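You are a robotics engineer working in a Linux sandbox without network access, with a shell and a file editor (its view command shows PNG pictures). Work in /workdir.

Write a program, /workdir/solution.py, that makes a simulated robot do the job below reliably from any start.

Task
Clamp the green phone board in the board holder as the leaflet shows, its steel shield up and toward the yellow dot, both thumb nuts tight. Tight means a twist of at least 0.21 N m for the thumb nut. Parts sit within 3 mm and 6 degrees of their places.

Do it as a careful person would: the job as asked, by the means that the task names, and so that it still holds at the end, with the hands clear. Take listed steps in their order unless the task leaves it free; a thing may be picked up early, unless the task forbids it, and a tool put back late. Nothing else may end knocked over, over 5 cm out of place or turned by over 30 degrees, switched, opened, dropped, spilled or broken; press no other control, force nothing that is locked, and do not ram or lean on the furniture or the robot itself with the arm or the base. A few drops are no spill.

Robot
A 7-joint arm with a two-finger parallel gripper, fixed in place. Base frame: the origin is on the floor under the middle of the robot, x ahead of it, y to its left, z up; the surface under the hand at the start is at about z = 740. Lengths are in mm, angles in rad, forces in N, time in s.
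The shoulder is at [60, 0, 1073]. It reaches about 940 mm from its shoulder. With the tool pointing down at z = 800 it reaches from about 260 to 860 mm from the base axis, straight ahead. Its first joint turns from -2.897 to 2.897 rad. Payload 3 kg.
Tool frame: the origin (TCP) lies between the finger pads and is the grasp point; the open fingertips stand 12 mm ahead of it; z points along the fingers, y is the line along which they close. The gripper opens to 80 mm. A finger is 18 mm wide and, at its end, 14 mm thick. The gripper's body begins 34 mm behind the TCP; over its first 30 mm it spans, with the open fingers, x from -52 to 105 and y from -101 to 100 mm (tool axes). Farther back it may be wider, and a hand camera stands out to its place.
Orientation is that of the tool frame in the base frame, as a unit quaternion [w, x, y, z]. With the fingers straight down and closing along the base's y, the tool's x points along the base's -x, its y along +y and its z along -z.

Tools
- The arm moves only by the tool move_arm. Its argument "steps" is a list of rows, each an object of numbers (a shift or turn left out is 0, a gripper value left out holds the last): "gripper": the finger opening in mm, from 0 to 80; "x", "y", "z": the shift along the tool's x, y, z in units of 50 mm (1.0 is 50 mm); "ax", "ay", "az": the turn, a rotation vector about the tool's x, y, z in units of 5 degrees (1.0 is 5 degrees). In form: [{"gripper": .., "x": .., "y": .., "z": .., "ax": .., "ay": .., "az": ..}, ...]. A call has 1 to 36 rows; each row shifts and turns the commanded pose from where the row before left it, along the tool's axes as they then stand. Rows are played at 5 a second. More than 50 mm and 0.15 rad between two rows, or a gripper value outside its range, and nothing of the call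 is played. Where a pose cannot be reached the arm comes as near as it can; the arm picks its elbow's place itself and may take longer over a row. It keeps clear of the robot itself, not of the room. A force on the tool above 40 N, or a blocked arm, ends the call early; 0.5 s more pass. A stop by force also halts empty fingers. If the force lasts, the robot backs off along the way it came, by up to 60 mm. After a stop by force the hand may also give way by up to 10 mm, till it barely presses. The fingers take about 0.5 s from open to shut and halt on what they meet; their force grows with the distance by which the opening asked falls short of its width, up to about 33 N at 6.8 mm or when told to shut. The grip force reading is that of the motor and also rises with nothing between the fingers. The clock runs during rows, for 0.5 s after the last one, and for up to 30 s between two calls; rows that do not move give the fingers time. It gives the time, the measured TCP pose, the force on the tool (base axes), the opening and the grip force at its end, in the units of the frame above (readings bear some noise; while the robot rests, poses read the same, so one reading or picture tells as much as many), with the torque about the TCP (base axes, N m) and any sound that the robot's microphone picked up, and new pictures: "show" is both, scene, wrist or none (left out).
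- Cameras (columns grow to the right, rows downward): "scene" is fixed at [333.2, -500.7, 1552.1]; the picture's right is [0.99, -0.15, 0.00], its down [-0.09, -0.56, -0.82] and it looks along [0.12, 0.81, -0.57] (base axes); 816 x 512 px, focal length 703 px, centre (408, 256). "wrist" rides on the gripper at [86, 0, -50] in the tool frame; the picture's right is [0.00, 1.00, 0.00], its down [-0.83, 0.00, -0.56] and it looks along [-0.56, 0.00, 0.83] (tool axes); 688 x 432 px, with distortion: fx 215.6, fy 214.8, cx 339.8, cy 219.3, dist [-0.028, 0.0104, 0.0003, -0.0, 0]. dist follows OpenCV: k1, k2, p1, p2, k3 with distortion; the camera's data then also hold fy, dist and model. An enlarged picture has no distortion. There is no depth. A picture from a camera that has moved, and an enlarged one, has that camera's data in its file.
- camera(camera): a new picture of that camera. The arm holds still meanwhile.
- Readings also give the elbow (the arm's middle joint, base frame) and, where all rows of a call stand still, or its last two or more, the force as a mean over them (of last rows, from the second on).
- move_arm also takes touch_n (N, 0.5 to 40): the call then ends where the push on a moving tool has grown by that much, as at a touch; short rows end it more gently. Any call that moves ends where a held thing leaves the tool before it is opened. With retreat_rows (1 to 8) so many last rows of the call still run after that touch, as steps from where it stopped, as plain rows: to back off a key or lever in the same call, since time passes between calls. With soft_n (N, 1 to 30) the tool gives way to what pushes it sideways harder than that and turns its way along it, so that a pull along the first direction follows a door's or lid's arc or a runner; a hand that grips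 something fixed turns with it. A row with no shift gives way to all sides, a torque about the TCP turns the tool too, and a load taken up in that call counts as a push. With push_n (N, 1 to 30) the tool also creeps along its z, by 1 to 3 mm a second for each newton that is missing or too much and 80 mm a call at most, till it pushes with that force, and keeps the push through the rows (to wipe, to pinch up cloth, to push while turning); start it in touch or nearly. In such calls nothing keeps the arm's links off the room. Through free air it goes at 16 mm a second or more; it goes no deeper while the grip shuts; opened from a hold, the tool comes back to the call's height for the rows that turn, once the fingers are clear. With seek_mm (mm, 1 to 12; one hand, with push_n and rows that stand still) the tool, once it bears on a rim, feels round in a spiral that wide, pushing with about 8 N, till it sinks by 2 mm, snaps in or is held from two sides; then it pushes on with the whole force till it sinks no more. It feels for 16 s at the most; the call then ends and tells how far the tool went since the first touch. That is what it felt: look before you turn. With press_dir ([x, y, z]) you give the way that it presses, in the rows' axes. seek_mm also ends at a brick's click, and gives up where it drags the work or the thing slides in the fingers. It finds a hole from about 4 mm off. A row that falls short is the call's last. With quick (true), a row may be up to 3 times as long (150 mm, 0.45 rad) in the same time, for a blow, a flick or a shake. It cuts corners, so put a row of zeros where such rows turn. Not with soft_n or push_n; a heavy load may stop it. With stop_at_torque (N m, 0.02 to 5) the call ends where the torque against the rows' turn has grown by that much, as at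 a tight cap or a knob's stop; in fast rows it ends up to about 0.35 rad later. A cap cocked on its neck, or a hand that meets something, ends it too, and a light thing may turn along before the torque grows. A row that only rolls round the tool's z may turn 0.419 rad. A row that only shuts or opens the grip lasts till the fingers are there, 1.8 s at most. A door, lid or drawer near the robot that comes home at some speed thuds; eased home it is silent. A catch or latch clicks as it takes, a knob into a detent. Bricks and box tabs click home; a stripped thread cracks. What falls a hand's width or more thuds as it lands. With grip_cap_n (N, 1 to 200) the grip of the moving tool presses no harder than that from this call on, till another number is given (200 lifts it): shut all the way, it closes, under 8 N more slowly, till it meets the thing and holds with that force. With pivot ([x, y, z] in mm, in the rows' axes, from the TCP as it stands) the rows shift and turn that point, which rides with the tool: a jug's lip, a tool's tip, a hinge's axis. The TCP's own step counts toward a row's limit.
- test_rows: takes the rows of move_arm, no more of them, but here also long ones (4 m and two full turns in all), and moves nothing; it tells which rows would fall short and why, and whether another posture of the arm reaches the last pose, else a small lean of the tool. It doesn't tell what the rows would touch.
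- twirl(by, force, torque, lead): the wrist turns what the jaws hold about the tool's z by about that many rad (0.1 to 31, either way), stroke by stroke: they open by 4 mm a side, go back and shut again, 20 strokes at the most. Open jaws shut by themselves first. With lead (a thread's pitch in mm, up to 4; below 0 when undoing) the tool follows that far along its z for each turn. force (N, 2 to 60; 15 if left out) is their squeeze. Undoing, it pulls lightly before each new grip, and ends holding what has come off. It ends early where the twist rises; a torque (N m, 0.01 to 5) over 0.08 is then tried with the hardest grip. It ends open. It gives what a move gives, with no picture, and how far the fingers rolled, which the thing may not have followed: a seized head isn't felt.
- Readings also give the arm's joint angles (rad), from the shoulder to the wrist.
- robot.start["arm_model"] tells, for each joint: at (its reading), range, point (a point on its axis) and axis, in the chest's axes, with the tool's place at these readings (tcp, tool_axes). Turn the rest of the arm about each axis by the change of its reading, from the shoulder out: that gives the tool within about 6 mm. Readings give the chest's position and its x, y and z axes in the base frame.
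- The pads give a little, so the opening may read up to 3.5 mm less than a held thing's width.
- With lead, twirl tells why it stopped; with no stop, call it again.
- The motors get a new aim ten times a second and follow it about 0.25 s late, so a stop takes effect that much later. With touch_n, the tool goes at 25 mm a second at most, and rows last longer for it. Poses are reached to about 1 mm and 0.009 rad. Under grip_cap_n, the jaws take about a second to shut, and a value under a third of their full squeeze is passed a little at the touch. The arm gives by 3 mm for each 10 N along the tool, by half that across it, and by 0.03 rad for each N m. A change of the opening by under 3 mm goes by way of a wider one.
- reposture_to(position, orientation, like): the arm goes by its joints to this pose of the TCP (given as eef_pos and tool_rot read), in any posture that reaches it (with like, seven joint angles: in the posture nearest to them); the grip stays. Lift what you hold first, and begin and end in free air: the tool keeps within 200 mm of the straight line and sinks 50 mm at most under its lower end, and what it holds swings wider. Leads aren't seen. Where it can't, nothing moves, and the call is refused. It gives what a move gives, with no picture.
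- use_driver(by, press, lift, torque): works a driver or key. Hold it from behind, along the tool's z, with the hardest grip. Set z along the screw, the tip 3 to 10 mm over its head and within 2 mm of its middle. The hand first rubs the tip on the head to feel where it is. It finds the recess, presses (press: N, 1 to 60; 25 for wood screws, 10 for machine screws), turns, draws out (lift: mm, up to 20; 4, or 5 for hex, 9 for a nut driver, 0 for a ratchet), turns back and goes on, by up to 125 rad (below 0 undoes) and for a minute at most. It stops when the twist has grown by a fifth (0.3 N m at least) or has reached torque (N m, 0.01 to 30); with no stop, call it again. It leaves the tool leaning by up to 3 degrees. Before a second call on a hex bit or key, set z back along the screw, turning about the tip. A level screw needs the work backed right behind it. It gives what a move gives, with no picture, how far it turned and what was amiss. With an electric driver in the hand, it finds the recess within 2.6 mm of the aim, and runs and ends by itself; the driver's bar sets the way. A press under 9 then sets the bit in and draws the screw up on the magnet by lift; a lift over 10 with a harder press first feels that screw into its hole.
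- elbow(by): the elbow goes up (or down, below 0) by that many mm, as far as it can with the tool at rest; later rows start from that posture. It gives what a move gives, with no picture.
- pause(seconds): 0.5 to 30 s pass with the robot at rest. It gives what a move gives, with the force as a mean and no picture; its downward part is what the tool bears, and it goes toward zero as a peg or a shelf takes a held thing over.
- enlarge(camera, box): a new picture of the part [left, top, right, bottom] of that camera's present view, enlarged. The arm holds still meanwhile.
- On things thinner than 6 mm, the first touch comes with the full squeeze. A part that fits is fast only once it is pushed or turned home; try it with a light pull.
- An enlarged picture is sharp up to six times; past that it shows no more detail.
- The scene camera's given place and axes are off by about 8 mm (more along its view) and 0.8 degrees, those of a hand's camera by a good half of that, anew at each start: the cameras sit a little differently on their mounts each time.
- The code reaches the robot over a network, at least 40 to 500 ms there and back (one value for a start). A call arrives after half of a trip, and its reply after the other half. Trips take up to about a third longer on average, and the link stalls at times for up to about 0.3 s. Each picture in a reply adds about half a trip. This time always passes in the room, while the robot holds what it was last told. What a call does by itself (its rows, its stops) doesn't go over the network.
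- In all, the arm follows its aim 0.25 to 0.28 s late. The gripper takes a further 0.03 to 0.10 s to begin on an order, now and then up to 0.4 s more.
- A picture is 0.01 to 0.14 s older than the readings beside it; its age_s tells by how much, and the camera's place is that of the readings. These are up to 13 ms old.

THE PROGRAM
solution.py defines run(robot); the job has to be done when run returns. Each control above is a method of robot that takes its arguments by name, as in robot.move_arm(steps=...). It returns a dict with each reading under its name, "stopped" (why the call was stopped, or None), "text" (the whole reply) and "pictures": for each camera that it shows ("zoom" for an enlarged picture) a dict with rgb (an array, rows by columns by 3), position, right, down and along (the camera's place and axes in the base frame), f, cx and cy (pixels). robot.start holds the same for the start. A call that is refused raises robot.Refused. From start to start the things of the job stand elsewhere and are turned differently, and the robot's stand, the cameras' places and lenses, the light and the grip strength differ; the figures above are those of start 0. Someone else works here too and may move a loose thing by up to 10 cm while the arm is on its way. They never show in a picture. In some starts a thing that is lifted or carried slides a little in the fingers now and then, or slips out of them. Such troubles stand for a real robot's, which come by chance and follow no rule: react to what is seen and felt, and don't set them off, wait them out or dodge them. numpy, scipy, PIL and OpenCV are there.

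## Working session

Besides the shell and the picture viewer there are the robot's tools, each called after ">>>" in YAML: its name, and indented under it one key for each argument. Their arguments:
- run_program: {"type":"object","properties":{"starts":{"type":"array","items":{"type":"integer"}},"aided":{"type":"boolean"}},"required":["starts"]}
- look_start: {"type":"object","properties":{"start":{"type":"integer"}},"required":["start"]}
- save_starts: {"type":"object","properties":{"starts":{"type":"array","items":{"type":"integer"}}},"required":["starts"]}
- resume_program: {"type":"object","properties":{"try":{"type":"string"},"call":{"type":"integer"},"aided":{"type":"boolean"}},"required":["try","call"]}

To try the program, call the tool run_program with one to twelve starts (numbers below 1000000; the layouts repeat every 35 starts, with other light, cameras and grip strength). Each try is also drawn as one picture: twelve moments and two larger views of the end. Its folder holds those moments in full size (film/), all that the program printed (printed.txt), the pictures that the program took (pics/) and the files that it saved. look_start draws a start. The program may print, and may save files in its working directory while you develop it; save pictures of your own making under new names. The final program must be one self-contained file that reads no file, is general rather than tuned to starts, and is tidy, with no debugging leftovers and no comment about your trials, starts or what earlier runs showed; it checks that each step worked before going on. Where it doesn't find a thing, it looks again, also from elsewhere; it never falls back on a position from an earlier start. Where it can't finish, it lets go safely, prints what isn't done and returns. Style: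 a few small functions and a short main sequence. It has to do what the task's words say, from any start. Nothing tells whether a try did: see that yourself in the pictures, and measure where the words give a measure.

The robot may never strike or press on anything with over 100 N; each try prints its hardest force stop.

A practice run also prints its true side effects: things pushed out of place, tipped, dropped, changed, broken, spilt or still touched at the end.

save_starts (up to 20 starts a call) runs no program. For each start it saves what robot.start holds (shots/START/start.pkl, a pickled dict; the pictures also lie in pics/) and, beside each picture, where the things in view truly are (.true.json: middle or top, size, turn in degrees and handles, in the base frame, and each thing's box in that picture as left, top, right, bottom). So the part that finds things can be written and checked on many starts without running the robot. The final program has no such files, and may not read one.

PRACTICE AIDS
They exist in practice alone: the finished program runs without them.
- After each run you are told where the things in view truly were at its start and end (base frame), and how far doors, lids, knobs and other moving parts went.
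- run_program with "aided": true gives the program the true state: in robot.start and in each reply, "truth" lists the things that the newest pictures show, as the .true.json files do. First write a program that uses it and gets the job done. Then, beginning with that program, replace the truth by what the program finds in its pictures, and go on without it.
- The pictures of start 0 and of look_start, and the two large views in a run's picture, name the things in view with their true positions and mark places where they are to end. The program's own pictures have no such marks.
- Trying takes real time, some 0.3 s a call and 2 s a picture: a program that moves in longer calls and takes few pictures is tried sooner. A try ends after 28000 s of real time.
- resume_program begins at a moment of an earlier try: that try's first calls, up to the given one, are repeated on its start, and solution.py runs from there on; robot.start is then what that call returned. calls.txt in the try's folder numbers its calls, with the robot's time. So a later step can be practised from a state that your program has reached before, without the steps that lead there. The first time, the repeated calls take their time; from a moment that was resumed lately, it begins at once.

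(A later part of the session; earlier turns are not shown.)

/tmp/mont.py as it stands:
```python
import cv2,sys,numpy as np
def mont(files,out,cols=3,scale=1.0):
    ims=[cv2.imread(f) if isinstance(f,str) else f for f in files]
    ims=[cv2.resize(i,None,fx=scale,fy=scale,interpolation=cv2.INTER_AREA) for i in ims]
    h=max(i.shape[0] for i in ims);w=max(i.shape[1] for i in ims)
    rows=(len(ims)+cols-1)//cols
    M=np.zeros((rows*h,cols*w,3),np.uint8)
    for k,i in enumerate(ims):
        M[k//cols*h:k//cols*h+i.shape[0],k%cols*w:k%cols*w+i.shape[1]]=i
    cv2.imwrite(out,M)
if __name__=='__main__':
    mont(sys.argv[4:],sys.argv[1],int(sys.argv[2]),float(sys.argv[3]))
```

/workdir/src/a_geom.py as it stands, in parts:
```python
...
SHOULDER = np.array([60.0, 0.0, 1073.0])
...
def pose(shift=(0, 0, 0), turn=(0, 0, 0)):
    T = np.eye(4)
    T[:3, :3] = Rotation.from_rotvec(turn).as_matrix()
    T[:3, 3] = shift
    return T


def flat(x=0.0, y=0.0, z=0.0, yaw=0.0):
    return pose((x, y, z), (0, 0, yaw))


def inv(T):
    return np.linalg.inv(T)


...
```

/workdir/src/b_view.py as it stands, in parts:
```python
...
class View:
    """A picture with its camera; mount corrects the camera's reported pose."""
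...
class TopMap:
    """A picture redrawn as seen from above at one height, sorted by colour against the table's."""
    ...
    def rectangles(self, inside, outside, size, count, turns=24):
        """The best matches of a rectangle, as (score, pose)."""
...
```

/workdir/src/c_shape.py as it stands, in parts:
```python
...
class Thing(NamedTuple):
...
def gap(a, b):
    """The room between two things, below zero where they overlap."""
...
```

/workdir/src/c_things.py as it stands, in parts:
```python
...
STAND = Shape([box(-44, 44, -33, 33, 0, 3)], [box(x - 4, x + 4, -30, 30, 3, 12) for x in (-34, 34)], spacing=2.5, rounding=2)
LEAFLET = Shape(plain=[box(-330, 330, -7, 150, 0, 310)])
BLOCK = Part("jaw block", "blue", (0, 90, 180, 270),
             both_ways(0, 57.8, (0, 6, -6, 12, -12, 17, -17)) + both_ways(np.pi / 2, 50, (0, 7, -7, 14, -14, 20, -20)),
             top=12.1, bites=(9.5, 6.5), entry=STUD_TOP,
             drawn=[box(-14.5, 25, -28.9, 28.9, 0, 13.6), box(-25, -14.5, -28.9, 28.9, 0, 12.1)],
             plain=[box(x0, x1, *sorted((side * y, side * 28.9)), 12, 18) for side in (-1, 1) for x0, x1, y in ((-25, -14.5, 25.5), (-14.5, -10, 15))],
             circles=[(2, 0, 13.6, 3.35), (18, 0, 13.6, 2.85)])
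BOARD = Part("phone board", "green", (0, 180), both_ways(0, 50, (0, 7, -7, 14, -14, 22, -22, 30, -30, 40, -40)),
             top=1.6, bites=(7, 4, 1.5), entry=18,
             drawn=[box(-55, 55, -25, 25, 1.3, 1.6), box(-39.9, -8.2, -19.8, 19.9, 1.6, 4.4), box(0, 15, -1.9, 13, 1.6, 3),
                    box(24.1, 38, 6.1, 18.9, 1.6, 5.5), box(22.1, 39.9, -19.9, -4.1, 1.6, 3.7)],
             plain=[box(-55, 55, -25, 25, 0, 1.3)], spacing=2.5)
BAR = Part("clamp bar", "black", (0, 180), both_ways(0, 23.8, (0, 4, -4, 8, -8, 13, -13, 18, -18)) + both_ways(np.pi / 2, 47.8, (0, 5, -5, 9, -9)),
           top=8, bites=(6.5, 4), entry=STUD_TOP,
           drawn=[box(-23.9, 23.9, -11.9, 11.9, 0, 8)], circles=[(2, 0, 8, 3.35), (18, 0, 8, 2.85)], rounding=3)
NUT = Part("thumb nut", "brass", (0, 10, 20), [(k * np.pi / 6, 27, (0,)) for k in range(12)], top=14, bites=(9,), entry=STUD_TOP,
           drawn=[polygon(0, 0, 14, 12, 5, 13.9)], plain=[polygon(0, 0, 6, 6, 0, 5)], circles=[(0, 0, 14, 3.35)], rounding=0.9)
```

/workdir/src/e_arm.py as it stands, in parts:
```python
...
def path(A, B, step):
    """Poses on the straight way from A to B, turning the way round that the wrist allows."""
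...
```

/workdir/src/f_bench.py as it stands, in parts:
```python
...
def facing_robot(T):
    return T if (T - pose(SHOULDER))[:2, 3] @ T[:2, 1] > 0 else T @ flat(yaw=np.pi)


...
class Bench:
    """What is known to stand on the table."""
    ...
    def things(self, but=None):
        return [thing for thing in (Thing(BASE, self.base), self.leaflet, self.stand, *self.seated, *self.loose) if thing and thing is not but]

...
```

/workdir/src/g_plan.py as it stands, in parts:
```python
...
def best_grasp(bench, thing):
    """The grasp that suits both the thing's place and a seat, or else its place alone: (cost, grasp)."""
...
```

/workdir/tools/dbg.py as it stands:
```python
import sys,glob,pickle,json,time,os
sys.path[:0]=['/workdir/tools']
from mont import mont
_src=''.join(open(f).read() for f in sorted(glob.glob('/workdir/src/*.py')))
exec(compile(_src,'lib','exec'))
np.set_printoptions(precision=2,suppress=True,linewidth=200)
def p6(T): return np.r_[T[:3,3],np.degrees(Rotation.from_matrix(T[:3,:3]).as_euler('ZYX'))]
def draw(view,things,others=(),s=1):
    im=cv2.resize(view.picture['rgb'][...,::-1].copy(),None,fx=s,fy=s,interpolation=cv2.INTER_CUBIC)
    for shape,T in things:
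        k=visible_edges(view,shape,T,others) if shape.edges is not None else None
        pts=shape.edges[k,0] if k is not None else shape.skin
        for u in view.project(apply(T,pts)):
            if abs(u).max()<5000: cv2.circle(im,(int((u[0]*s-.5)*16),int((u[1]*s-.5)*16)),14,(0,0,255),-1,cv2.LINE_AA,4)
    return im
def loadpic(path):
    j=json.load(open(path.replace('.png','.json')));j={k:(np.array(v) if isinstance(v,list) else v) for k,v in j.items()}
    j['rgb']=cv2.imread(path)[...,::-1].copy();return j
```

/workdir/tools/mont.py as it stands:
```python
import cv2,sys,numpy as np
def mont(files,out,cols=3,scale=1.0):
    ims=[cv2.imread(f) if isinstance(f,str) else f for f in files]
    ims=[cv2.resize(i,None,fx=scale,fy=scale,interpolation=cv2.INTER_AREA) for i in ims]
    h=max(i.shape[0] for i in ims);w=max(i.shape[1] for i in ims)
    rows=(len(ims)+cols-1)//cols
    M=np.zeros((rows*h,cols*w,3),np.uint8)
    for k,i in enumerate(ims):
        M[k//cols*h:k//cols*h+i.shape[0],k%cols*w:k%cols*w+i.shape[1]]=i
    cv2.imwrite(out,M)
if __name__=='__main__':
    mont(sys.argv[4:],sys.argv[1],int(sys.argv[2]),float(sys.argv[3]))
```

>>> run_program:
  starts: [0,1,10,16]

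```text
start 0: the program ran to its end; ended at 267 s after 197 calls; force stops 0; side effects: none; picture: runs/007_start0/film.png
truly, at the start (base frame, mm): jaw block middle [255.0, 528.0, 749.0], turned -10.0 degrees; clamp bar middle [359.0, 294.0, 744.0], turned 85.0 degrees; jaw block middle [586.0, 541.0, 749.0], turned 48.0 degrees; clamp bar middle [689.0, 526.0, 744.0], turned -6.0 degrees; green phone board middle [505.0, 425.0, 755.0], turned 51.0 degrees; thumb nut middle [479.0, 518.0, 747.0], turned 121.0 degrees; thumb nut middle [403.0, 641.0, 747.0], turned -17.0 degrees; board holder leaflet middle [209.0, 716.0, 873.0], turned 43.0 degrees
truly, at the end (base frame, mm): jaw block middle [347.0, 473.0, 761.0], turned -135.0 degrees; clamp bar middle [359.0, 294.0, 744.0], turned 85.0 degrees; jaw block middle [445.0, 573.0, 761.0], turned 45.0 degrees; clamp bar middle [689.0, 526.0, 744.0], turned -6.0 degrees; green phone board middle [505.0, 425.0, 755.0], turned 51.0 degrees; thumb nut middle [479.0, 518.0, 747.0], turned 121.0 degrees; thumb nut middle [403.0, 641.0, 747.0], turned -17.0 degrees; board holder leaflet middle [209.0, 716.0, 873.0], turned 43.0 degrees
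51 -5.03 28.92 -0.04 11.6  -0.12] 79.8 0.1
[160  204.2] survey jaw block [('block', -188, 128, -12, -59), ('block', 66, -3, 15, -1), ('board', 8, -147, 1, 6), ('p bar', 210, -206, -12, -51), ('p bar', -189, -136, -12, 40), ('b nut', 89, 78, -12, -47), ('b nut', 55, -62, -12, -28)] stand [  -1.04 -151.07  -12.     -0.01]
[160  204.2]  grasp jaw block 9.6 (array([ 12.  ,   0.  ,  15.81,  -0.  ,   8.59, 180.  ]), 70)
[160  204.2]  grasp jaw block 2.3 (array([   0. ,   -0. ,   14.6,  -90. ,    0. , -180. ]), 62)
[160  204.2]  grasp jaw block 2.3 (array([   0. ,   -0. ,   14.6,  -90. ,    0. , -180. ]), 62)
Starting over: the jaw block is no longer where it was seen
[162  217.0]  LET GO q=0.46/0.36 [69.81  0.07 16.08 -0.42 10.73  0.2 ] 79.8 0.1
[173  222.0] survey jaw block [('block', -188, 128, -12, -59), ('board', 8, -147, 0, 6), ('p bar', -189, -136, -12, 40), ('p bar', 210, -206, -12, -51), ('b nut', 89, 78, -12, -47), ('b nut', 55, -62, -12, -29)] stand [  -1.04 -151.07  -12.     -0.01]
[173  222.0]  grasp jaw block 9.7 (array([ 12.  ,   0.  ,  15.81,  -0.  ,   8.59, 180.  ]), 70)
[173  222.0]  grasp jaw block 9.7 (array([ 12.  ,   0.  ,  15.81,  -0.  ,   8.59, 180.  ]), 70)
[175  235.1]  inspect [-188.43  128.22  -12.    -58.57    0.     -0.  ] moved [-0.38 -0.04  0.    0.07  0.   -0.  ] q=0.94/0.99
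[175  235.1]  grasp jaw block 9.7 (array([ 17.  ,   0.  ,  15.81,  -0.  ,   8.59, 180.  ]), 70)
[181  243.6]   settle off [ 0.76  0.53 -0.23] [-0.07  0.31 -0.07]
[182  245.5]   feel 4 off [ 0.06  0.73 -0.23] F [0.3, -0.4, -0.4] [-0.01, 0.0, 0.02] None
[184  246.8]  hold [ 16.84   0.15  14.88  -0.16   8.45 179.91] change [ 0.29  0.41  0.49  0.18 -0.01  0.12] q=0.84/0.97 w 57.9
[186  252.0]  hold [ 17.04   0.17  15.06  -0.27   8.3  179.92] change [-0.24 -0.06 -0.13  0.11  0.15 -0.01] q=0.94/0.99 w 57.9
[191  258.7]   settle off [-0.16 -0.62 -0.29] [ 0.09 -0.24 -0.15]
[192  260.5]   feel 5 off [-0.16  0.18 24.61] F [-0.6, 2.7, -2.3] [0.02, 0.03, 0.04] stopped in row 5: the force on the tool changed by as much as was asked; the commanded pose now lies on the row's line, as far along as the tool got
[193  262.6]   feel 8 off [ 0.13 -0.13  2.01] F [-2.0, 2.9, 0.8] [0.01, -0.05, 0.0] None
[196  265.3]  sits False [-69.77   0.06   0.15 179.97   0.07   0.03] let go at [-69.82   0.18   0.45 179.97  -0.19  -0.06] q=0.95/0.00
[196  265.3]  LET GO q=0.95/0.00 [-69.77   0.06   0.15 179.97   0.07   0.03] 64.1 0.1
Not done: a jaw block is not in its place
[197  266.7] cpu 54

start 1: the program ran to its end; ended at 352 s after 237 calls; force stops 0; side effects: none; picture: runs/007_start1/film.png
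truly, at the start (base frame, mm): jaw block middle [379.0, 591.0, 749.0], turned -69.0 degrees; clamp bar middle [436.0, 657.0, 744.0], turned 14.0 degrees; jaw block middle [697.0, 348.0, 749.0], turned -118.0 degrees; clamp bar middle [544.0, 339.0, 744.0], turned 140.0 degrees; green phone board middle [362.0, 473.0, 750.0], turned -49.0 degrees; thumb nut middle [622.0, 442.0, 747.0], turned 43.0 degrees; thumb nut middle [434.0, 511.0, 747.0], turned -19.0 degrees
truly, at the end (base frame, mm): jaw block middle [573.0, 474.0, 761.0], turned -45.0 degrees; clamp bar middle [436.0, 657.0, 744.0], turned 14.0 degrees; jaw block middle [473.0, 573.0, 761.0], turned 135.0 degrees; clamp bar middle [544.0, 339.0, 744.0], turned 140.0 degrees; green phone board middle [362.0, 473.0, 750.0], turned -49.0 degrees; thumb nut middle [622.0, 442.0, 747.0], turned 43.0 degrees; thumb nut middle [434.0, 511.0, 747.0], turned -19.0 degrees; board holder leaflet middle [697.0, 727.0, 873.0], turned -32.0 degrees
.42/0.54 [ 72.83  -3.69  12.95   0.1   -1.45 -16.29] 79.8 0.0
[188  261.7] survey jaw block [('block', 70, -4, 11, -1), ('board', -78, -150, -5, -4), ('p bar', -156, 33, -12, 59), ('p bar', 145, -116, -12, -175), ('b nut', 128, 12, -12, 43), ('b nut', -55, -72, -12, 41)] stand [   0.68 -150.94  -12.    179.98]
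[188  261.7]  grasp jaw block 3.3 (array([ -0. ,   0. ,  14.6,   0. ,   0. , 180. ]), 70)
[188  261.7]  grasp jaw block 3.3 (array([ -0. ,   0. ,  14.6,   0. ,   0. , 180. ]), 70)
Starting over: the jaw block is no longer where it was seen
[190  276.3]  LET GO q=0.43/0.44 [ 75.83  -3.48  11.65   1.26  -3.57 -10.94] 79.8 0.1
[200  282.4] survey jaw block [('block', 62, -5, 27, 4), ('board', -78, -150, -5, -4), ('p bar', -156, 33, -12, 59), ('p bar', 145, -116, -12, -175), ('b nut', 128, 12, -12, 72), ('b nut', -55, -72, -12, 41)] stand [   0.68 -150.94  -12.    179.98]
[200  282.4]  grasp jaw block 2.5 (array([  0. ,   0. ,  14.6,  -0. ,   0. , 180. ]), 70)
[200  282.4]  grasp jaw block 2.5 (array([  0. ,   0. ,  14.6,  -0. ,   0. , 180. ]), 70)
Starting over: the jaw block is no longer where it was seen
[202  297.0]  LET GO q=0.30/0.22 [57.47 -4.76 25.98  5.64 12.73 14.87] 79.8 0.0
[212  303.7] survey jaw block [('block', 69, -5, 13, -1), ('board', -78, -150, -5, -4), ('p bar', -156, 33, -12, 59), ('p bar', 145, -116, -12, -175), ('b nut', 128, 12, -12, 72), ('b nut', -55, -72, -12, 41)] stand [   0.68 -150.94  -12.    179.98]
[212  303.7]  grasp jaw block 2.4 (array([  0. ,  -0. ,  14.6,  -0. ,   0. , 180. ]), 70)
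[212  303.7]  grasp jaw block 2.4 (array([  0. ,  -0. ,  14.6,  -0. ,   0. , 180. ]), 70)
Starting over: the jaw block is no longer where it was seen
[214  315.4]  LET GO q=0.50/0.27 [70.4  -2.46 10.53  2.71 -7.5  -4.75] 79.8 0.0
[233  333.0] survey jaw block [('board', -78, -150, -5, -4), ('p bar', -156, 33, -12, 59), ('p bar', 145, -116, -12, -175), ('b nut', 128, 12, -12, 43), ('b nut', -54, -72, -12, 71), ('block', 70, 4, 0, -3)] stand [   0.68 -150.94  -12.    179.98]
[233  333.0]  grasp jaw block 7.8 (array([  -0. ,   -0. ,   17.6,  -90. ,    0. , -180. ]), 62)
[233  333.0]  grasp jaw block 7.8 (array([  -0. ,   -0. ,   17.6,  -90. ,    0. , -180. ]), 62)
Starting over: the jaw block is no longer where it was seen
[235  350.2]  LET GO q=0.76/0.00 [70.16  0.41  0.08 -0.06 -0.13  0.21] 79.8 0.1
[236  351.1]  LET GO q=0.76/0.00 [70.16  0.41  0.08 -0.06 -0.13  0.21] 79.8 0.1
Not done: a jaw block is not in its place
[237  351.9] cpu 118

start 10: the program ran to its end; ended at 374 s after 284 calls; force stops 0; side effects: none; picture: runs/007_start10/film.png
truly, at the start (base frame, mm): jaw block middle [672.0, 439.0, 749.0], turned 36.0 degrees; clamp bar middle [794.0, 425.0, 744.0], turned -15.0 degrees; jaw block middle [848.0, 106.0, 749.0], turned -115.0 degrees; clamp bar middle [731.0, 153.0, 744.0], turned 22.0 degrees; green phone board middle [598.0, 302.0, 755.0], turned -78.0 degrees; thumb nut middle [829.0, 280.0, 747.0], turned 175.0 degrees; thumb nut middle [637.0, 122.0, 747.0], turned 45.0 degrees
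truly, at the end (base frame, mm): jaw block middle [740.0, 370.0, 761.0], turned 90.0 degrees; clamp bar middle [794.0, 425.0, 744.0], turned -15.0 degrees; jaw block middle [740.0, 230.0, 761.0], turned -90.0 degrees; clamp bar middle [740.0, 370.0, 770.0], turned 90.0 degrees; green phone board middle [740.0, 300.0, 767.0], turned -90.0 degrees; thumb nut middle [829.0, 280.0, 747.0], turned 175.0 degrees; thumb nut middle [637.0, 122.0, 747.0], turned 45.0 degrees; board holder leaflet middle [1021.0, 334.0, 873.0], turned -91.0 degrees
 [ 178.13 -102.76  -12.    109.85    0.     -0.  ] 79.8 0.0
[247  334.7] survey clamp bar [('p bar', -125, 54, -12, 75), ('b nut', 20, 89, -12, 103), ('b nut', 178, -103, -12, 90)] stand [   0.99 -150.82  -12.    180.  ]
[247  334.7]  grasp clamp bar inf None
[247  334.7]  grasp clamp bar inf None
Starting over: the hand cannot get at the clamp bar
[247  334.7]  LET GO q=0.65/0.93 [ 178.44 -102.85  -12.    105.85    0.     -0.  ] 79.8 0.1
[254  341.7] survey clamp bar [('p bar', -125, 54, -12, 75), ('b nut', 20, 89, -12, 100), ('b nut', 178, -103, -12, 90)] stand [   0.99 -150.82  -12.    180.  ]
[254  341.7]  grasp clamp bar inf None
[254  341.7]  grasp clamp bar inf None
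Starting over: the hand cannot get at the clamp bar
[254  341.7]  LET GO q=0.77/0.98 [ 178.43 -102.89  -12.    117.96    0.     -0.  ] 79.8 0.1
[261  348.6] survey clamp bar [('p bar', -125, 54, -12, 75), ('b nut', 20, 89, -12, 104), ('b nut', 178, -103, -12, 90)] stand [   0.99 -150.82  -12.    180.  ]
[261  348.6]  grasp clamp bar inf None
[261  348.6]  grasp clamp bar inf None
Starting over: the hand cannot get at the clamp bar
[261  348.6]  LET GO q=0.78/0.98 [ 178.41 -103.01  -12.    117.58    0.     -0.  ] 79.8 0.1
[268  355.4] survey clamp bar [('p bar', -125, 54, -12, 75), ('b nut', 20, 89, -12, 101), ('b nut', 178, -103, -12, 90)] stand [   0.99 -150.82  -12.    180.  ]
[268  355.4]  grasp clamp bar inf None
[268  355.4]  grasp clamp bar inf None
Starting over: the hand cannot get at the clamp bar
[268  355.4]  LET GO q=0.76/0.98 [ 178.37 -103.08  -12.    117.73    0.     -0.  ] 79.8 0.0
[275  362.3] survey clamp bar [('p bar', -126, 54, -12, 75), ('b nut', 20, 89, -12, 104), ('b nut', 178, -103, -12, 91)] stand [   0.99 -150.82  -12.    180.  ]
[275  362.3]  grasp clamp bar inf None
[275  362.3]  grasp clamp bar inf None
Starting over: the hand cannot get at the clamp bar
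[275  362.3]  LET GO q=0.78/0.98 [ 178.17 -103.01  -12.    117.95    0.     -0.  ] 79.8 0.0
[282  368.9] survey clamp bar [('p bar', -126, 54, -12, 75), ('b nut', 178, -103, -12, 91), ('b nut', 20, 89, -12, 101)] stand [   0.99 -150.82  -12.    180.  ]
[282  368.9]  grasp clamp bar inf None
[282  368.9]  grasp clamp bar inf None
Starting over: the hand cannot get at the clamp bar
[282  368.9]  LET GO q=0.72/0.98 [ 20.2   89.16 -12.   102.7   -0.    -0.  ] 79.8 0.1
[283  373.0]  LET GO q=0.72/0.98 [ 20.2   89.16 -12.   102.7   -0.    -0.  ] 79.8 0.1
Not done: a clamp bar is not in its place
[284  373.9] cpu 80

start 16: the program ran to its end; ended at 341 s after 246 calls; force stops 0; side effects: none; picture: runs/007_start16/film.png
truly, at the start (base frame, mm): jaw block middle [431.0, 679.0, 749.0], turned 178.0 degrees; clamp bar middle [639.0, 628.0, 744.0], turned 157.0 degrees; jaw block middle [687.0, 436.0, 749.0], turned -5.0 degrees; clamp bar middle [756.0, 353.0, 744.0], turned 14.0 degrees; green phone board middle [437.0, 426.0, 755.0], turned -20.0 degrees; thumb nut middle [514.0, 525.0, 747.0], turned 14.0 degrees; thumb nut middle [657.0, 366.0, 747.0], turned 147.0 degrees
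truly, at the end (base frame, mm): jaw block middle [509.0, 608.0, 761.0], turned 135.0 degrees; clamp bar middle [639.0, 628.0, 744.0], turned 157.0 degrees; jaw block middle [608.0, 509.0, 761.0], turned -45.0 degrees; clamp bar middle [608.0, 509.0, 770.0], turned -45.0 degrees; green phone board middle [558.0, 558.0, 767.0], turned -45.0 degrees; thumb nut middle [514.0, 525.0, 747.0], turned 14.0 degrees; thumb nut middle [657.0, 366.0, 747.0], turned 147.0 degrees; board holder leaflet middle [788.0, 715.0, 873.0], turned -51.0 degrees
clamp bar
[202  289.7]  LET GO q=0.76/0.68 [ -7.89 -54.75 -12.    72.96  -0.    -0.  ] 79.9 0.1
[209  297.5] survey clamp bar [('p bar', 8, 105, -12, -158), ('b nut', 206, -66, -12, 58), ('b nut', -8, -55, -12, 44)] stand [  -1.29 -148.9   -12.   -179.97]
[209  297.5]  grasp clamp bar inf None
[209  297.5]  grasp clamp bar inf None
Starting over: the hand cannot get at the clamp bar
[209  297.5]  LET GO q=0.67/0.68 [ -7.89 -54.75 -12.    70.    -0.    -0.  ] 79.9 0.1
[216  305.4] survey clamp bar [('p bar', 8, 105, -12, -158), ('b nut', 206, -66, -12, 59), ('b nut', -8, -55, -12, 59)] stand [  -1.29 -148.9   -12.   -179.97]
[216  305.4]  grasp clamp bar inf None
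[216  305.4]  grasp clamp bar inf None
Starting over: the hand cannot get at the clamp bar
[216  305.4]  LET GO q=0.76/0.68 [ -8.   -54.81 -12.    73.68  -0.    -0.  ] 79.9 0.0
[223  313.0] survey clamp bar [('p bar', 8, 106, -12, -158), ('b nut', 206, -66, -12, 60), ('b nut', -8, -55, -12, 44)] stand [  -1.29 -148.9   -12.   -179.97]
[223  313.0]  grasp clamp bar inf None
[223  313.0]  grasp clamp bar inf None
Starting over: the hand cannot get at the clamp bar
[223  313.0]  LET GO q=0.76/0.67 [ -7.84 -54.55 -12.    73.01  -0.    -0.  ] 79.9 0.0
[230  320.5] survey clamp bar [('p bar', 8, 105, -12, -158), ('b nut', 206, -66, -12, 58), ('b nut', -8, -55, -12, 49)] stand [  -1.29 -148.9   -12.   -179.97]
[230  320.5]  grasp clamp bar inf None
[230  320.5]  grasp clamp bar inf None
Starting over: the hand cannot get at the clamp bar
[230  320.5]  LET GO q=0.76/0.68 [ -8.13 -54.72 -12.    72.81  -0.    -0.  ] 79.9 0.1
[237  328.0] survey clamp bar [('p bar', 8, 105, -12, -158), ('b nut', 206, -66, -12, 58), ('b nut', -8, -55, -12, 54)] stand [  -1.29 -148.9   -12.   -179.97]
[237  328.0]  grasp clamp bar inf None
[237  328.0]  grasp clamp bar inf None
Starting over: the hand cannot get at the clamp bar
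[237  328.0]  LET GO q=0.76/0.69 [ -8.09 -54.79 -12.    72.72  -0.    -0.  ] 79.9 0.0
[244  335.2] survey clamp bar [('p bar', 8, 105, -12, -158), ('b nut', 206, -66, -12, 60), ('b nut', -8, -55, -12, 44)] stand [  -1.29 -148.9   -12.   -179.97]
[244  335.2]  grasp clamp bar inf None
[244  335.2]  grasp clamp bar inf None
Starting over: the hand cannot get at the clamp bar
[244  335.2]  LET GO q=0.75/0.68 [ -7.91 -54.78 -12.    72.77  -0.    -0.  ] 79.9 0.1
[245  339.8]  LET GO q=0.75/0.68 [ -7.91 -54.78 -12.    72.77  -0.    -0.  ] 79.9 0.1
Not done: a clamp bar is not in its place
[246  340.7] cpu 65
```

```bash
cd /workdir; for s in 10 16; do echo == $s; grep -v "grasp clamp bar inf\|LET GO\|survey" runs/007_start$s/printed.txt | cut -c1-210 | head -120; done
```

```text
== 10
[ 17   31.0] base [739.97 300.43 752.   -89.94   0.     0.  ] mount [ 0.38 -1.38  4.76 -0.17  0.19  0.58] leaflet [  0.   187.   -12.    -1.72   0.   -24.06]
[ 28   34.5]  grasp jaw block 3.0 (array([ -0. ,  -0. ,  14.6,  90. ,   0. , 180. ]), 62)
[ 28   34.5]  grasp jaw block 4.1 (array([ -0. ,  -7. ,  14.6, -90. ,   0. , 180. ]), 62)
[ 28   34.5]  grasp jaw block 3.0 (array([ -0. ,  -0. ,  14.6,  90. ,   0. , 180. ]), 62)
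[ 30   44.1]  inspect [-139.56  -68.27  -12.    125.82    0.      0.  ] moved [ 0.24 -0.15 -0.    0.14  0.    0.  ] q=0.83/0.99
[ 30   44.1]  grasp jaw block 3.0 (array([ -0. ,   0. ,  14.6,  90. ,   0. , 180. ]), 62)
[ 36   52.2]   settle off [-0.02  0.47 -0.12] [ 0.31  0.1  -0.03]
[ 37   54.1]   feel 4 off [ 0.78 -0.93  0.58] F [0.7, -0.4, -0.2] [0.01, 0.02, 0.01] None
[ 39   55.4]  hold [   0.15   -0.84   14.29   90.08    0.13 -179.88] change [ 0.26 -0.26 -0.01 -0.21  0.03 -0.07] q=0.80/0.97 w 49.7
[ 41   59.0]  hold [   0.15   -0.85   14.27   90.06    0.16 -179.94] change [-0.01  0.01  0.03  0.02  0.06  0.02] q=0.80/0.98 w 49.7
[ 46   65.7]   settle off [-0.06  0.53  0.82] [ 0.18 -0.07  0.23]
[ 47   68.4]   feel 5 off [ 0.24 -0.27  6.42] F [-0.6, 2.8, -0.4] [0.06, 0.02, 0.0] stopped in row 10: the force on the tool changed by as much as was asked; the commanded pose now lies on the row's line, as fa
[ 48   69.5]   feel 8 off [ 0.33 -0.69  1.52] F [1.7, 2.0, 1.1] [0.04, 0.05, -0.06] None
[ 51   72.3]  sits True [ -69.85    0.1    -0.14 -179.79   -0.04   -0.21] let go at [ -69.68    0.26    0.02 -179.77    0.17   -0.07] q=0.78/0.57
[ 60   76.5]  grasp jaw block 4.1 (array([ -0. ,  -7. ,  14.6, -90. ,   0. , 180. ]), 62)
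[ 60   76.5]  grasp jaw block 4.1 (array([ -0. ,  -7. ,  14.6, -90. ,   0. , 180. ]), 62)
[ 62   84.2]  inspect [193.74 107.65 -12.   -24.79   0.    -0.  ] moved [ 0.2  -0.32 -0.    0.15  0.   -0.  ] q=0.79/0.99
[ 62   84.2]  grasp jaw block 4.1 (array([ -0. ,  -7. ,  14.6, -90. ,   0. , 180. ]), 62)
[ 68   92.3]   settle off [-0.29 -0.16 -0.45] [ 0.22 -0.05  0.36]
[ 69   94.2]   feel 4 off [ 0.01 -0.16  0.25] F [1.0, -0.1, 0.5] [-0.01, 0.0, -0.01] None
[ 71   95.5]  hold [   0.09   -7.41   14.28  -90.39   -0.23 -179.94] change [0.29 0.65 0.08 0.17 0.03 0.12] q=0.78/0.94 w 49.8
[ 73   98.5]  hold [  0.09  -7.39  14.23 -90.2   -0.18 179.95] change [ 0.05 -0.04  0.05 -0.19 -0.11 -0.06] q=0.81/0.97 w 49.8
[ 78  105.2]   settle off [-0.1   0.2  -0.11] [ 0.06 -0.18  0.37]
[ 79  107.8]   feel 5 off [0.8  0.2  1.59] F [-0.5, -0.4, 1.7] [0.0, 0.07, 0.03] None
[ 82  111.0]  sits True [69.43  0.71 -0.03 -0.13  0.12  0.26] let go at [69.81  0.82  0.09 -0.2   0.06  0.06] q=0.76/0.66
[ 90  115.3]  grasp phone board 1.3 (array([  0. ,   0. ,   6.6,  -0. ,   0. , 180. ]), 62)
[ 90  115.3]  grasp phone board 1.3 (array([  0. ,   0. ,   6.6,  -0. ,   0. , 180. ]), 62)
[ 92  124.0]  inspect [  -2.51 -142.71   -0.07   11.49   -0.09    0.22] moved [-0.54 -0.04 -0.04 -0.09  0.19  0.04] q=0.84/0.00
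[ 92  124.0]  grasp phone board 1.3 (array([  0. ,   0. ,   6.6,  -0. ,   0. , 180. ]), 62)
[ 96  129.6]   settle off [-0.    0.2  -0.06] [ 0.33 -0.15  0.06]
[ 97  131.5]   feel 4 off [-0.   -0.   -0.56] F [-0.5, 0.3, 0.1] [0.02, -0.01, -0.01] None
[ 99  133.3]  hold [ -0.2    0.03   6.05  -0.25   0.05 179.92] change [ 0.24  0.17  0.19 -0.02 -0.07  0.1 ] q=0.82/0.00 w 48.7
[101  136.1]  hold [  -0.15    0.01    6.16   -0.23   -0.06 -179.97] change [-0.06  0.01 -0.11 -0.01  0.12 -0.11] q=0.86/0.00 w 48.7
[106  143.1]   settle off [-0.03  0.16  0.81] [ 0.31 -0.37 -0.15]
[107  144.6]   feel 5 off [0.17 0.16 1.61] F [0.5, 0.1, 0.7] [-0.03, -0.01, -0.04] stopped in row 3: the force on the tool changed by as much as was asked; the commanded pose now lies on the row's line, as far 
[110  147.4]  sits True [ 0.23  0.21 11.88  0.32  0.03  0.43] let go at [-0.17  0.15 12.21  0.34  0.07 -0.19] q=0.87/0.00
[117  153.3]  grasp clamp bar 10.4 (array([   0. ,    0. ,   13.5, -180. ,    0. , -180. ]), 29)
[117  153.3]  grasp clamp bar 10.4 (array([   0. ,    0. ,   13.5, -180. ,    0. , -180. ]), 29)
[119  163.9]  inspect [147.13  -9.04 -12.   112.35  -0.    -0.  ] moved [-0.09  0.08  0.   -0.01 -0.    0.  ] q=0.96/0.97
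[119  163.9]  grasp clamp bar 10.4 (array([  -0. ,   -0. ,   13.5, -180. ,    0. , -180. ]), 29)
[121  169.1]   settle off [-0.14  0.16  0.21] [-0.   0.   0.2]
[122  171.0]   feel 4 off [-0.04  0.36  0.11] F [0.5, 0.5, -1.6] [0.0, 0.01, -0.04] None
[124  172.3]  hold [   0.36    0.02   13.02 -179.86   -0.23  179.96] change [-0.26  0.45  0.49  0.06 -0.23 -0.04] q=0.91/0.97 w 23.9
[126  176.1]  hold [   0.14    0.01   13.06 -179.81    0.05 -179.96] change [ 0.15  0.02 -0.04 -0.05  0.28  0.07] q=0.94/0.99 w 23.9
[131  182.9]   settle off [-0.   -0.75  0.15] [ 0.03 -0.04 -0.41]
[132  184.9]   feel 5 off [0.2  0.15 5.85] F [0.0, -0.7, 0.0] [0.0, 0.0, 0.0] stopped in row 7: the force on the tool changed by as much as was asked; the commanded pose now lies on the row's line, as far along
[133  186.0]   feel 8 off [-0.    0.36  1.95] F [-2.4, -1.2, 3.8] [-0.05, 0.05, 0.05] None
[136  189.2]  sits False [-70.86   0.41  13.41 179.98  -0.22   0.19] let go at [-70.22   0.01  14.15 179.92   0.13  -0.04] q=0.96/0.07
Starting over: the hand cannot get at the clamp bar
Starting over: the hand cannot get at the clamp bar
Starting over: the hand cannot get at the clamp bar
[179  239.9]  grasp clamp bar 6.4 (array([   4.,   -0.,   16., -180.,    0., -180.]), 36)
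[179  239.9]  grasp clamp bar 6.4 (array([   4.,   -0.,   16., -180.,    0., -180.]), 36)
[181  249.9]  inspect [-69.64   0.49  14.52 179.88   0.64  -0.03] moved [-0.68 -0.89 -0.59 -0.86  4.15 -0.17] q=0.85/0.81
[181  249.9]  grasp clamp bar 6.4 (array([  4.,  -0.,  16., 180.,   0., 180.]), 36)
[187  259.1]   settle off [ 0.42 -0.09  0.67] [ 0.23  0.11 -0.1 ]
[188  260.9]   feel 4 off [-0.58 -0.19 -0.53] F [0.3, 0.3, -0.5] [-0.01, 0.0, -0.02] None
[190  262.2]  hold [  3.61  -0.02  15.68 179.99  -0.6  179.87] change [ 0.3   0.75 -0.43 -0.09 -0.34 -0.18] q=0.80/0.65 w 23.5
[192  264.4]  hold [   3.1     0.06   15.95 -179.96   -0.76 -179.75] change [ 0.56  0.02 -0.28 -0.06 -0.16  0.37] q=0.93/0.99 w 23.5
[197  271.3]   settle off [-0.78  0.19 -0.52] [ 0.11 -0.4   0.23]
[198  273.4]   feel 5 off [0.02 0.29 1.78] F [-0.2, 1.3, 2.9] [-0.06, -0.01, -0.03] None
[201  276.1]  sits False [ -70.36    0.44   13.38 -179.88   -0.13    0.11] let go at [ -70.21   -0.02   13.99 -179.93    0.3     0.17] q=0.95/0.23
[208  282.2]  grasp clamp bar 8.3 (array([   4.,    0.,   16., -180.,    0., -180.]), 36)
[208  282.2]  grasp clamp bar 8.3 (array([   4.,    0.,   16., -180.,    0., -180.]), 36)
[210  292.6]  inspect [ -69.38    0.37   14.65 -179.9     0.73   -0.02] moved [-0.96  0.03  1.8  -0.07  0.96  0.83] q=0.87/0.78
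[210  292.6]  grasp clamp bar 6.4 (array([  4.,   0.,  16., 180.,   0., 180.]), 36)
[212  296.2]   settle off [0.23 0.14 0.1 ] [0.32 0.43 0.25]
[213  298.1]   feel 4 off [0.03 0.64 0.4 ] F [0.3, -0.5, 0.0] [-0.01, 0.03, -0.02] None
[215  299.4]  hold [   8.71    0.05   16.02  179.55   -4.67 -179.83] change [-2.84 -0.13 -0.28  0.14 -4.67 -0.09] q=0.77/0.52 w 23.5
[217  301.6]  hold [   3.75    0.07   17.28  179.88   -0.65 -179.72] change [ 3.76  0.04 -0.95 -0.33  4.02  0.12] q=0.94/0.99 w 23.5
[222  308.5]   settle off [-0.51 -0.07 -0.52] [ 0.32  0.28 -0.1 ]
[223  310.4]   feel 5 off [ 0.39  0.13 10.78] F [0.4, -0.3, -0.8] [0.02, 0.0, 0.01] stopped in row 6: the force on the tool changed by as much as was asked; the commanded pose now lies on the row's line, as far
[224  311.7]   feel 8 off [0.23 0.08 1.48] F [-0.8, -0.5, 3.1] [-0.01, 0.06, 0.03] None
[227  314.3]  sits True [ -69.61    0.42   14.36 -179.9     0.59    0.18] let go at [-69.99   0.25  13.69 179.9    0.16   0.12] q=0.86/0.56
Starting over: the hand cannot get at the clamp bar
Starting over: the hand cannot get at the clamp bar
Starting over: the hand cannot get at the clamp bar
Starting over: the hand cannot get at the clamp bar
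Starting over: the hand cannot get at the clamp bar
Starting over: the hand cannot get at the clamp bar
Starting over: the hand cannot get at the clamp bar
Starting over: the hand cannot get at the clamp bar
Not done: a clamp bar is not in its place
[284  373.9] cpu 80
== 16
[ 17   32.3] base [559.03 558.68 752.   -45.17   0.     0.  ] mount [ 2.06  3.39 18.48 -0.27  0.25 -0.04] leaflet [ -0.   184.   -12.    -5.16  -0.   -24.06]
[ 28   36.1]  grasp jaw block 2.2 (array([  0. ,   0. ,  14.6, -90. ,   0. , 180. ]), 62)
[ 28   36.1]  grasp jaw block 2.3 (array([ -0. ,  -0. ,  14.6,  90. ,   0. , 180. ]), 62)
[ 28   36.1]  grasp jaw block 2.2 (array([  0. ,   0. ,  14.6, -90. ,   0. , 180. ]), 62)
[ 30   46.5]  inspect [176.83   4.98 -12.    39.66   0.    -0.  ] moved [ 0.29  0.53 -0.    0.12  0.   -0.  ] q=0.79/0.98
[ 30   46.5]  grasp jaw block 2.2 (array([  0. ,  -0. ,  14.6, -90. ,   0. , 180. ]), 62)
[ 36   55.2]   settle off [0.05 0.64 0.26] [ 0.   -0.   -0.32]
[ 37   57.1]   feel 4 off [ 0.35 -0.86  0.16] F [-0.1, 0.9, -0.4] [0.01, -0.04, 0.0] None
[ 39   58.4]  hold [  -0.     -1.06   14.47  -90.43   -0.1  -179.68] change [ 0.26  0.05 -0.01  0.35  0.31  0.1 ] q=0.80/0.95 w 49.7
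[ 41   61.7]  hold [  -0.01   -1.02   14.46  -90.3    -0.07 -179.77] change [ 0.03 -0.04  0.01 -0.13 -0.08 -0.02] q=0.80/0.96 w 49.7
[ 43   64.7]   settle off [-0.13 -0.1   0.13] [0.02 0.28 0.14]
[ 44   66.9]   feel 5 off [-0.13  0.5  20.13] F [2.5, 2.5, -2.1] [0.04, -0.04, 0.06] stopped in row 7: the force on the tool changed by as much as was asked; the commanded pose now lies on the row's line, as fa
[ 45   68.8]   feel 8 off [-0.2  -0.28  1.53] F [1.9, 1.7, 4.3] [-0.06, 0.19, 0.07] None
[ 48   72.1]  sits False [70.09  0.28  0.07 -0.05  0.04 -0.29] let go at [70.1   0.23  0.03 -0.12 -0.17  0.15] q=0.80/0.00
[ 58   76.5]  grasp jaw block 2.3 (array([  0. ,  -0. ,  14.6,  90. ,   0. , 180. ]), 62)
[ 58   76.5]  grasp jaw block 4.8 (array([ -0. ,  -0. ,  14.6, -90. ,   0. , 180. ]), 62)
[ 58   76.5]  grasp jaw block 2.3 (array([  0. ,  -0. ,  14.6,  90. ,   0. , 180. ]), 62)
[ 60   89.0]  inspect [-176.01   -5.38  -12.   -137.43    0.      0.  ] moved [ 0.16  0.4   0.   -0.18  0.    0.  ] q=0.83/0.96
[ 60   89.0]  grasp jaw block 2.3 (array([  0. ,  -0. ,  14.6,  90. ,   0. , 180. ]), 62)
[ 66   97.6]   settle off [ 0.11 -0.55  0.44] [-0.08  0.08  0.01]
[ 67   99.5]   feel 4 off [ 0.01  0.45 -0.96] F [-0.5, -0.7, -0.5] [0.0, -0.03, 0.02] None
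[ 69  101.2]  hold [  0.24  -1.04  13.63  89.87  -0.09 179.92] change [0.16 0.42 0.21 0.15 0.09 0.07] q=0.81/0.95 w 49.4
[ 71  104.7]  hold [  0.25  -1.04  13.64  89.83  -0.1  179.96] change [ 0.01  0.01 -0.01  0.03 -0.04 -0.01] q=0.82/0.97 w 49.4
[ 76  111.8]   settle off [-0.02 -0.19 -0.42] [ 0.    0.   -0.14]
[ 77  114.5]   feel 5 off [-0.32 -0.09  1.97] F [0.5, 0.3, 1.3] [-0.03, 0.06, 0.0] None
[ 80  117.8]  sits True [-70.47  -0.55   0.1  179.61  -0.07   0.33] let go at [-70.17  -0.29   0.47 179.86  -0.     0.  ] q=0.84/0.89
[ 89  122.2]  grasp jaw block 5.3 (array([   0. ,   -0. ,   14.6,  -90. ,    0. , -180. ]), 62)
[ 89  122.2]  grasp jaw block 5.3 (array([   0. ,   -0. ,   14.6,  -90. ,    0. , -180. ]), 62)
Starting over: the jaw block is no longer where it was seen
[101  139.0]  grasp jaw block 4.6 (array([   0. ,    0. ,   14.6,  -90. ,    0. , -180. ]), 62)
[101  139.0]  grasp jaw block 4.6 (array([   0. ,    0. ,   14.6,  -90. ,    0. , -180. ]), 62)
Starting over: the jaw block is no longer where it was seen
[113  155.7]  grasp jaw block 6.5 (array([  0. ,  -0. ,  17.6, -90. ,   0. , 180. ]), 62)
[113  155.7]  grasp jaw block 6.5 (array([  0. ,  -0. ,  17.6, -90. ,   0. , 180. ]), 62)
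[115  166.1]  inspect [69.92 -0.01  0.1  -0.23 -0.16 -0.42] moved [-0.65  0.31  0.71  0.02  0.34  0.38] q=0.82/0.61
[115  166.1]  grasp jaw block 4.5 (array([   0. ,    0. ,   14.6,  -90. ,    0. , -180. ]), 62)
[121  175.1]   settle off [-0.55  0.26 -0.13] [-0.09  0.11 -0.29]
[122  177.0]   feel 4 off [ 0.45 -0.64 -0.83] F [0.4, 0.8, -0.6] [0.0, 0.01, 0.01] None
[124  178.4]  hold [  -0.     -0.21   14.09  -90.05   -0.4  -179.76] change [ 0.01  0.45 -0.32  0.23  0.21  0.37] q=0.77/0.65 w 49.8
[126  180.7]  hold [  -0.02   -0.15   14.1   -90.     -0.63 -179.75] change [ 0.01 -0.01 -0.   -0.05  0.02  0.22] q=0.82/0.96 w 49.8
[131  187.9]   settle off [-0.22  0.58 -0.29] [-0.08 -0.06  0.36]
[132  190.7]   feel 5 off [-0.12  0.18  1.21] F [0.2, -0.6, 1.5] [0.1, 0.03, 0.04] None
[135  193.5]  sits True [69.28  0.09 -0.18 -0.01  0.03 -0.21] let go at [69.77  0.08 -0.29 -0.05  0.07  0.18] q=0.79/0.78
[143  197.9]  grasp phone board 12.8 (array([ 30.33,   0.75,   9.58,   0.  ,   0.  , 180.  ]), 62)
[143  197.9]  grasp phone board 12.8 (array([ 30.33,   0.75,   9.58,   0.  ,   0.  , 180.  ]), 62)
[145  209.1]  inspect [   7.83 -179.06    0.08   25.13   -6.33   13.98] moved [ 0.11  0.57  0.86  0.17 -0.14 -0.2 ] q=0.84/0.00
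[145  209.1]  grasp phone board 10.4 (array([ 30.21,   0.45,   8.41,   0.  ,   0.  , 180.  ]), 62)
[151  218.2]   settle off [-0.22  0.56  0.01] [ 0.    0.03 -0.13]
[152  220.4]   feel 4 off [ 0.78 -1.04  0.11] F [-0.2, -1.6, 0.9] [-0.01, 0.01, 0.0] stopped in row 6: the force on the tool changed by as much as was asked; the commanded pose now lies on the row's line, as fa
[154  222.3]  hold [  31.23   -0.14    8.16    0.2     0.09 -179.7 ] change [-0.37 -0.01  0.29 -0.21 -0.1  -0.42] q=0.85/0.00 w 48.9
[156  225.6]  hold [  31.23   -0.17    8.2     0.2     0.15 -179.51] change [ 0.01 -0.   -0.07  0.   -0.06 -0.19] q=0.86/0.00 w 48.9
[161  232.6]   settle off [-0.14 -0.27  0.38] [0.08 0.02 0.2 ]
[162  234.2]   feel 5 off [-0.64  0.43  1.28] F [-0.9, 0.2, 0.5] [-0.05, 0.03, 0.01] stopped in row 3: the force on the tool changed by as much as was asked; the commanded pose now lies on the row's line, as fa
[165  236.8]  sits True [-0.75 -0.78 12.07  0.06  0.11  0.01] let go at [-0.76 -0.25 11.86  0.2  -0.03  0.09] q=0.83/0.00
[172  243.0]  grasp clamp bar 5.8 (array([  4. ,  -0. ,  13.5,  -0. ,   0. , 180. ]), 36)
[172  243.0]  grasp clamp bar 5.8 (array([  4. ,  -0. ,  13.5,  -0. ,   0. , 180. ]), 36)
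[174  254.5]  inspect [283.76  -4.84 -12.    59.15   0.    -0.  ] moved [ 0.83  0.66 -0.54  0.03  0.03 -0.98] q=0.83/0.98
[174  254.5]  grasp clamp bar 5.8 (array([  4. ,  -0. ,  13.5,  -0. ,   0. , 180. ]), 36)
[177  259.7]   settle off [ 0.17  0.06 -0.11] [ 0.   -0.   -0.08]
[178  261.6]   feel 4 off [-0.23 -0.24 -0.21] F [-0.5, 0.1, -0.9] [-0.01, 0.0, 0.01] None
[180  263.0]  hold [   3.54   -0.13   13.32    0.27    0.04 -179.82] change [ 0.23  0.11  0.26  0.01 -0.04 -0.18] q=0.85/0.98 w 23.6
[182  266.7]  hold [   3.99   -0.13   13.61    0.22   -0.21 -179.97] change [-0.51  0.03 -0.27  0.04  0.25  0.15] q=0.93/0.97 w 23.6
[184  269.7]   settle off [-0.04 -0.06 -0.22] [-0.23  0.2  -0.08]
[185  271.0]   feel 5 off [ 0.36 -0.06 23.28] F [-0.2, -0.1, 0.7] [0.0, 0.03, -0.03] stopped in row 2: the force on the tool changed by as much as was asked; the commanded pose now lies on the row's line, as fa
[186  272.9]   feel 8 off [-0.01  0.66  1.58] F [0.1, 0.7, 1.2] [0.0, 0.0, 0.0] None
[189  275.8]  sits True [70.53  0.24 14.51 -0.1  -0.69  0.01] let go at [69.56  0.49 13.77 -0.08 -0.17  0.25] q=0.88/0.66
Starting over: the hand cannot get at the clamp bar
Starting over: the hand cannot get at the clamp bar
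Starting over: the hand cannot get at the clamp bar
Starting over: the hand cannot get at the clamp bar
Starting over: the hand cannot get at the clamp bar
Starting over: the hand cannot get at the clamp bar
Starting over: the hand cannot get at the clamp bar
Starting over: the hand cannot get at the clamp bar
Not done: a clamp bar is not in its place
[246  340.7] cpu 65
```

```bash
cd /workdir; cat > tools/plan_stats.py <<'E'
exec(open('/workdir/tools/dbg.py').read())
from multiprocessing import Pool
kinds={'jaw block':BLOCK,'clamp bar':BAR,'thumb nut':NUT}
def layouts():
    out=[]
    for s in range(20):
        st=pickle.load(open(f'/workdir/shots/{s}/start.pkl','rb'))
        m=TopMap(View(st['pictures']['scene']),SHOULDER,950,750,4)
        B=facing_robot(m.rectangles(m.masks['grey'],m.masks['table'],(222,80),1,36)[0][1]);B[2,3]=752
        th={}
        for f in glob.glob(f'/workdir/shots/{s}/pics/*.true.json'):
            for t in json.load(open(f))['things']: th[(t['name'],tuple(t['centre']))]=t
        out.append((B,[(t['name'],t['centre'],t['yaw']) for t in th.values() if t['name'] in kinds]))
    return out
if not os.path.exists('/workdir/tools/layouts.pkl'): pickle.dump(layouts(),open('/workdir/tools/layouts.pkl','wb'))
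L=pickle.load(open('/workdir/tools/layouts.pkl','rb'))
def bench_for(B,part,leaf=(180,0)):
    b=Bench.__new__(Bench);b.base=B;b.loose=[];b.stand=Thing(STAND,B@flat(0,-150,-12));b.leaflet=Thing(LEAFLET,B@flat(0,leaf[0],-12,leaf[1])@pose(turn=(-.42,0,0)))
    ends=[B,B@flat(yaw=np.pi)]
    b.seats={BLOCK:[e@flat(70) for e in ends],BOARD:[B@flat(z=12.1)],BAR:[e@flat(70,0,13.7) for e in ends],NUT:[e@flat(72,0,21.7) for e in ends]}
    b.seated=[]
    for p in b.seats:
        if p is part:break
        b.seated+=[Thing(p,T) for T in b.seats[p]]
    return b
def one(k):
    rng=np.random.default_rng(k);B=L[k%20][0];part=[BLOCK,BAR,BAR,NUT][k//20%4]
    b=bench_for(B,part,(rng.uniform(170,192),rng.uniform(-.1,.22)))
    while True:
        T=B@flat(rng.uniform(-230,300),rng.uniform(-50,126),-12,rng.uniform(0,6.28))
        if min(gap(Thing(part,T),t) for t in b.things())>0.5 and np.hypot(*(T[:2,3]-SHOULDER[:2]))<885:break
    th=Thing(part,T);b.loose=[th];t0=time.time();c,g=best_grasp(b,th)
    return part.name,c,np.hypot(*(T[:2,3]-SHOULDER[:2])),p6(inv(B)@T)[[0,1,3]],time.time()-t0,g and p6(inv(g.in_hand))
if __name__=='__main__':
    with Pool(os.cpu_count()) as P:R=P.map(one,range(int(sys.argv[1])))
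    for n in kinds:
        r=[x for x in R if x[0]==n];print(n,len(r),'inf',sum(x[1]==np.inf for x in r),'detour',sum(60<x[1]<np.inf for x in r),'tmax',max(x[4] for x in r))
    for x in sorted(R,key=lambda x:x[2]):
        if x[1]==np.inf:print(x[0],round(x[2]),x[3])
E
nproc; export OMP_NUM_THREADS=1 OPENBLAS_NUM_THREADS=1; time python tools/plan_stats.py 480
```

```text
2
jaw block 120 inf 0 detour 0 tmax 0.39090585708618164
clamp bar 240 inf 19 detour 3 tmax 2.076795816421509
thumb nut 120 inf 3 detour 0 tmax 0.4376521110534668
clamp bar 829 [-13.86 112.77  40.88]
clamp bar 831 [ -90.12  118.54 -152.59]
clamp bar 842 [14.04 95.6  50.64]
clamp bar 843 [-153.28   57.45  165.35]
clamp bar 846 [37.89 85.96 27.06]
clamp bar 847 [-90.35  85.83 -57.48]
clamp bar 852 [ -30.56   85.65 -140.18]
clamp bar 857 [ 297.06  100.03 -171.6 ]
clamp bar 858 [202.35  71.   108.1 ]
clamp bar 866 [-99.66  90.61 -69.74]
clamp bar 866 [246.01 107.09 -80.71]
clamp bar 870 [-102.13  105.36   43.43]
clamp bar 870 [-69.06 100.38  51.67]
clamp bar 871 [-103.89   94.81  -45.86]
clamp bar 872 [-159.94  125.64   39.85]
thumb nut 873 [257.48  79.28 143.8 ]
clamp bar 877 [ 44.37 116.29  30.16]
thumb nut 878 [152.77 102.5  -37.77]
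thumb nut 880 [-19.74 121.88  50.38]
clamp bar 880 [ 289.82   77.53 -164.18]
clamp bar 883 [244.85  61.12 163.6 ]
clamp bar 884 [-54.5  114.22  37.72]
real	2m7.522s
user	3m36.359s
sys	0m0.271s
```

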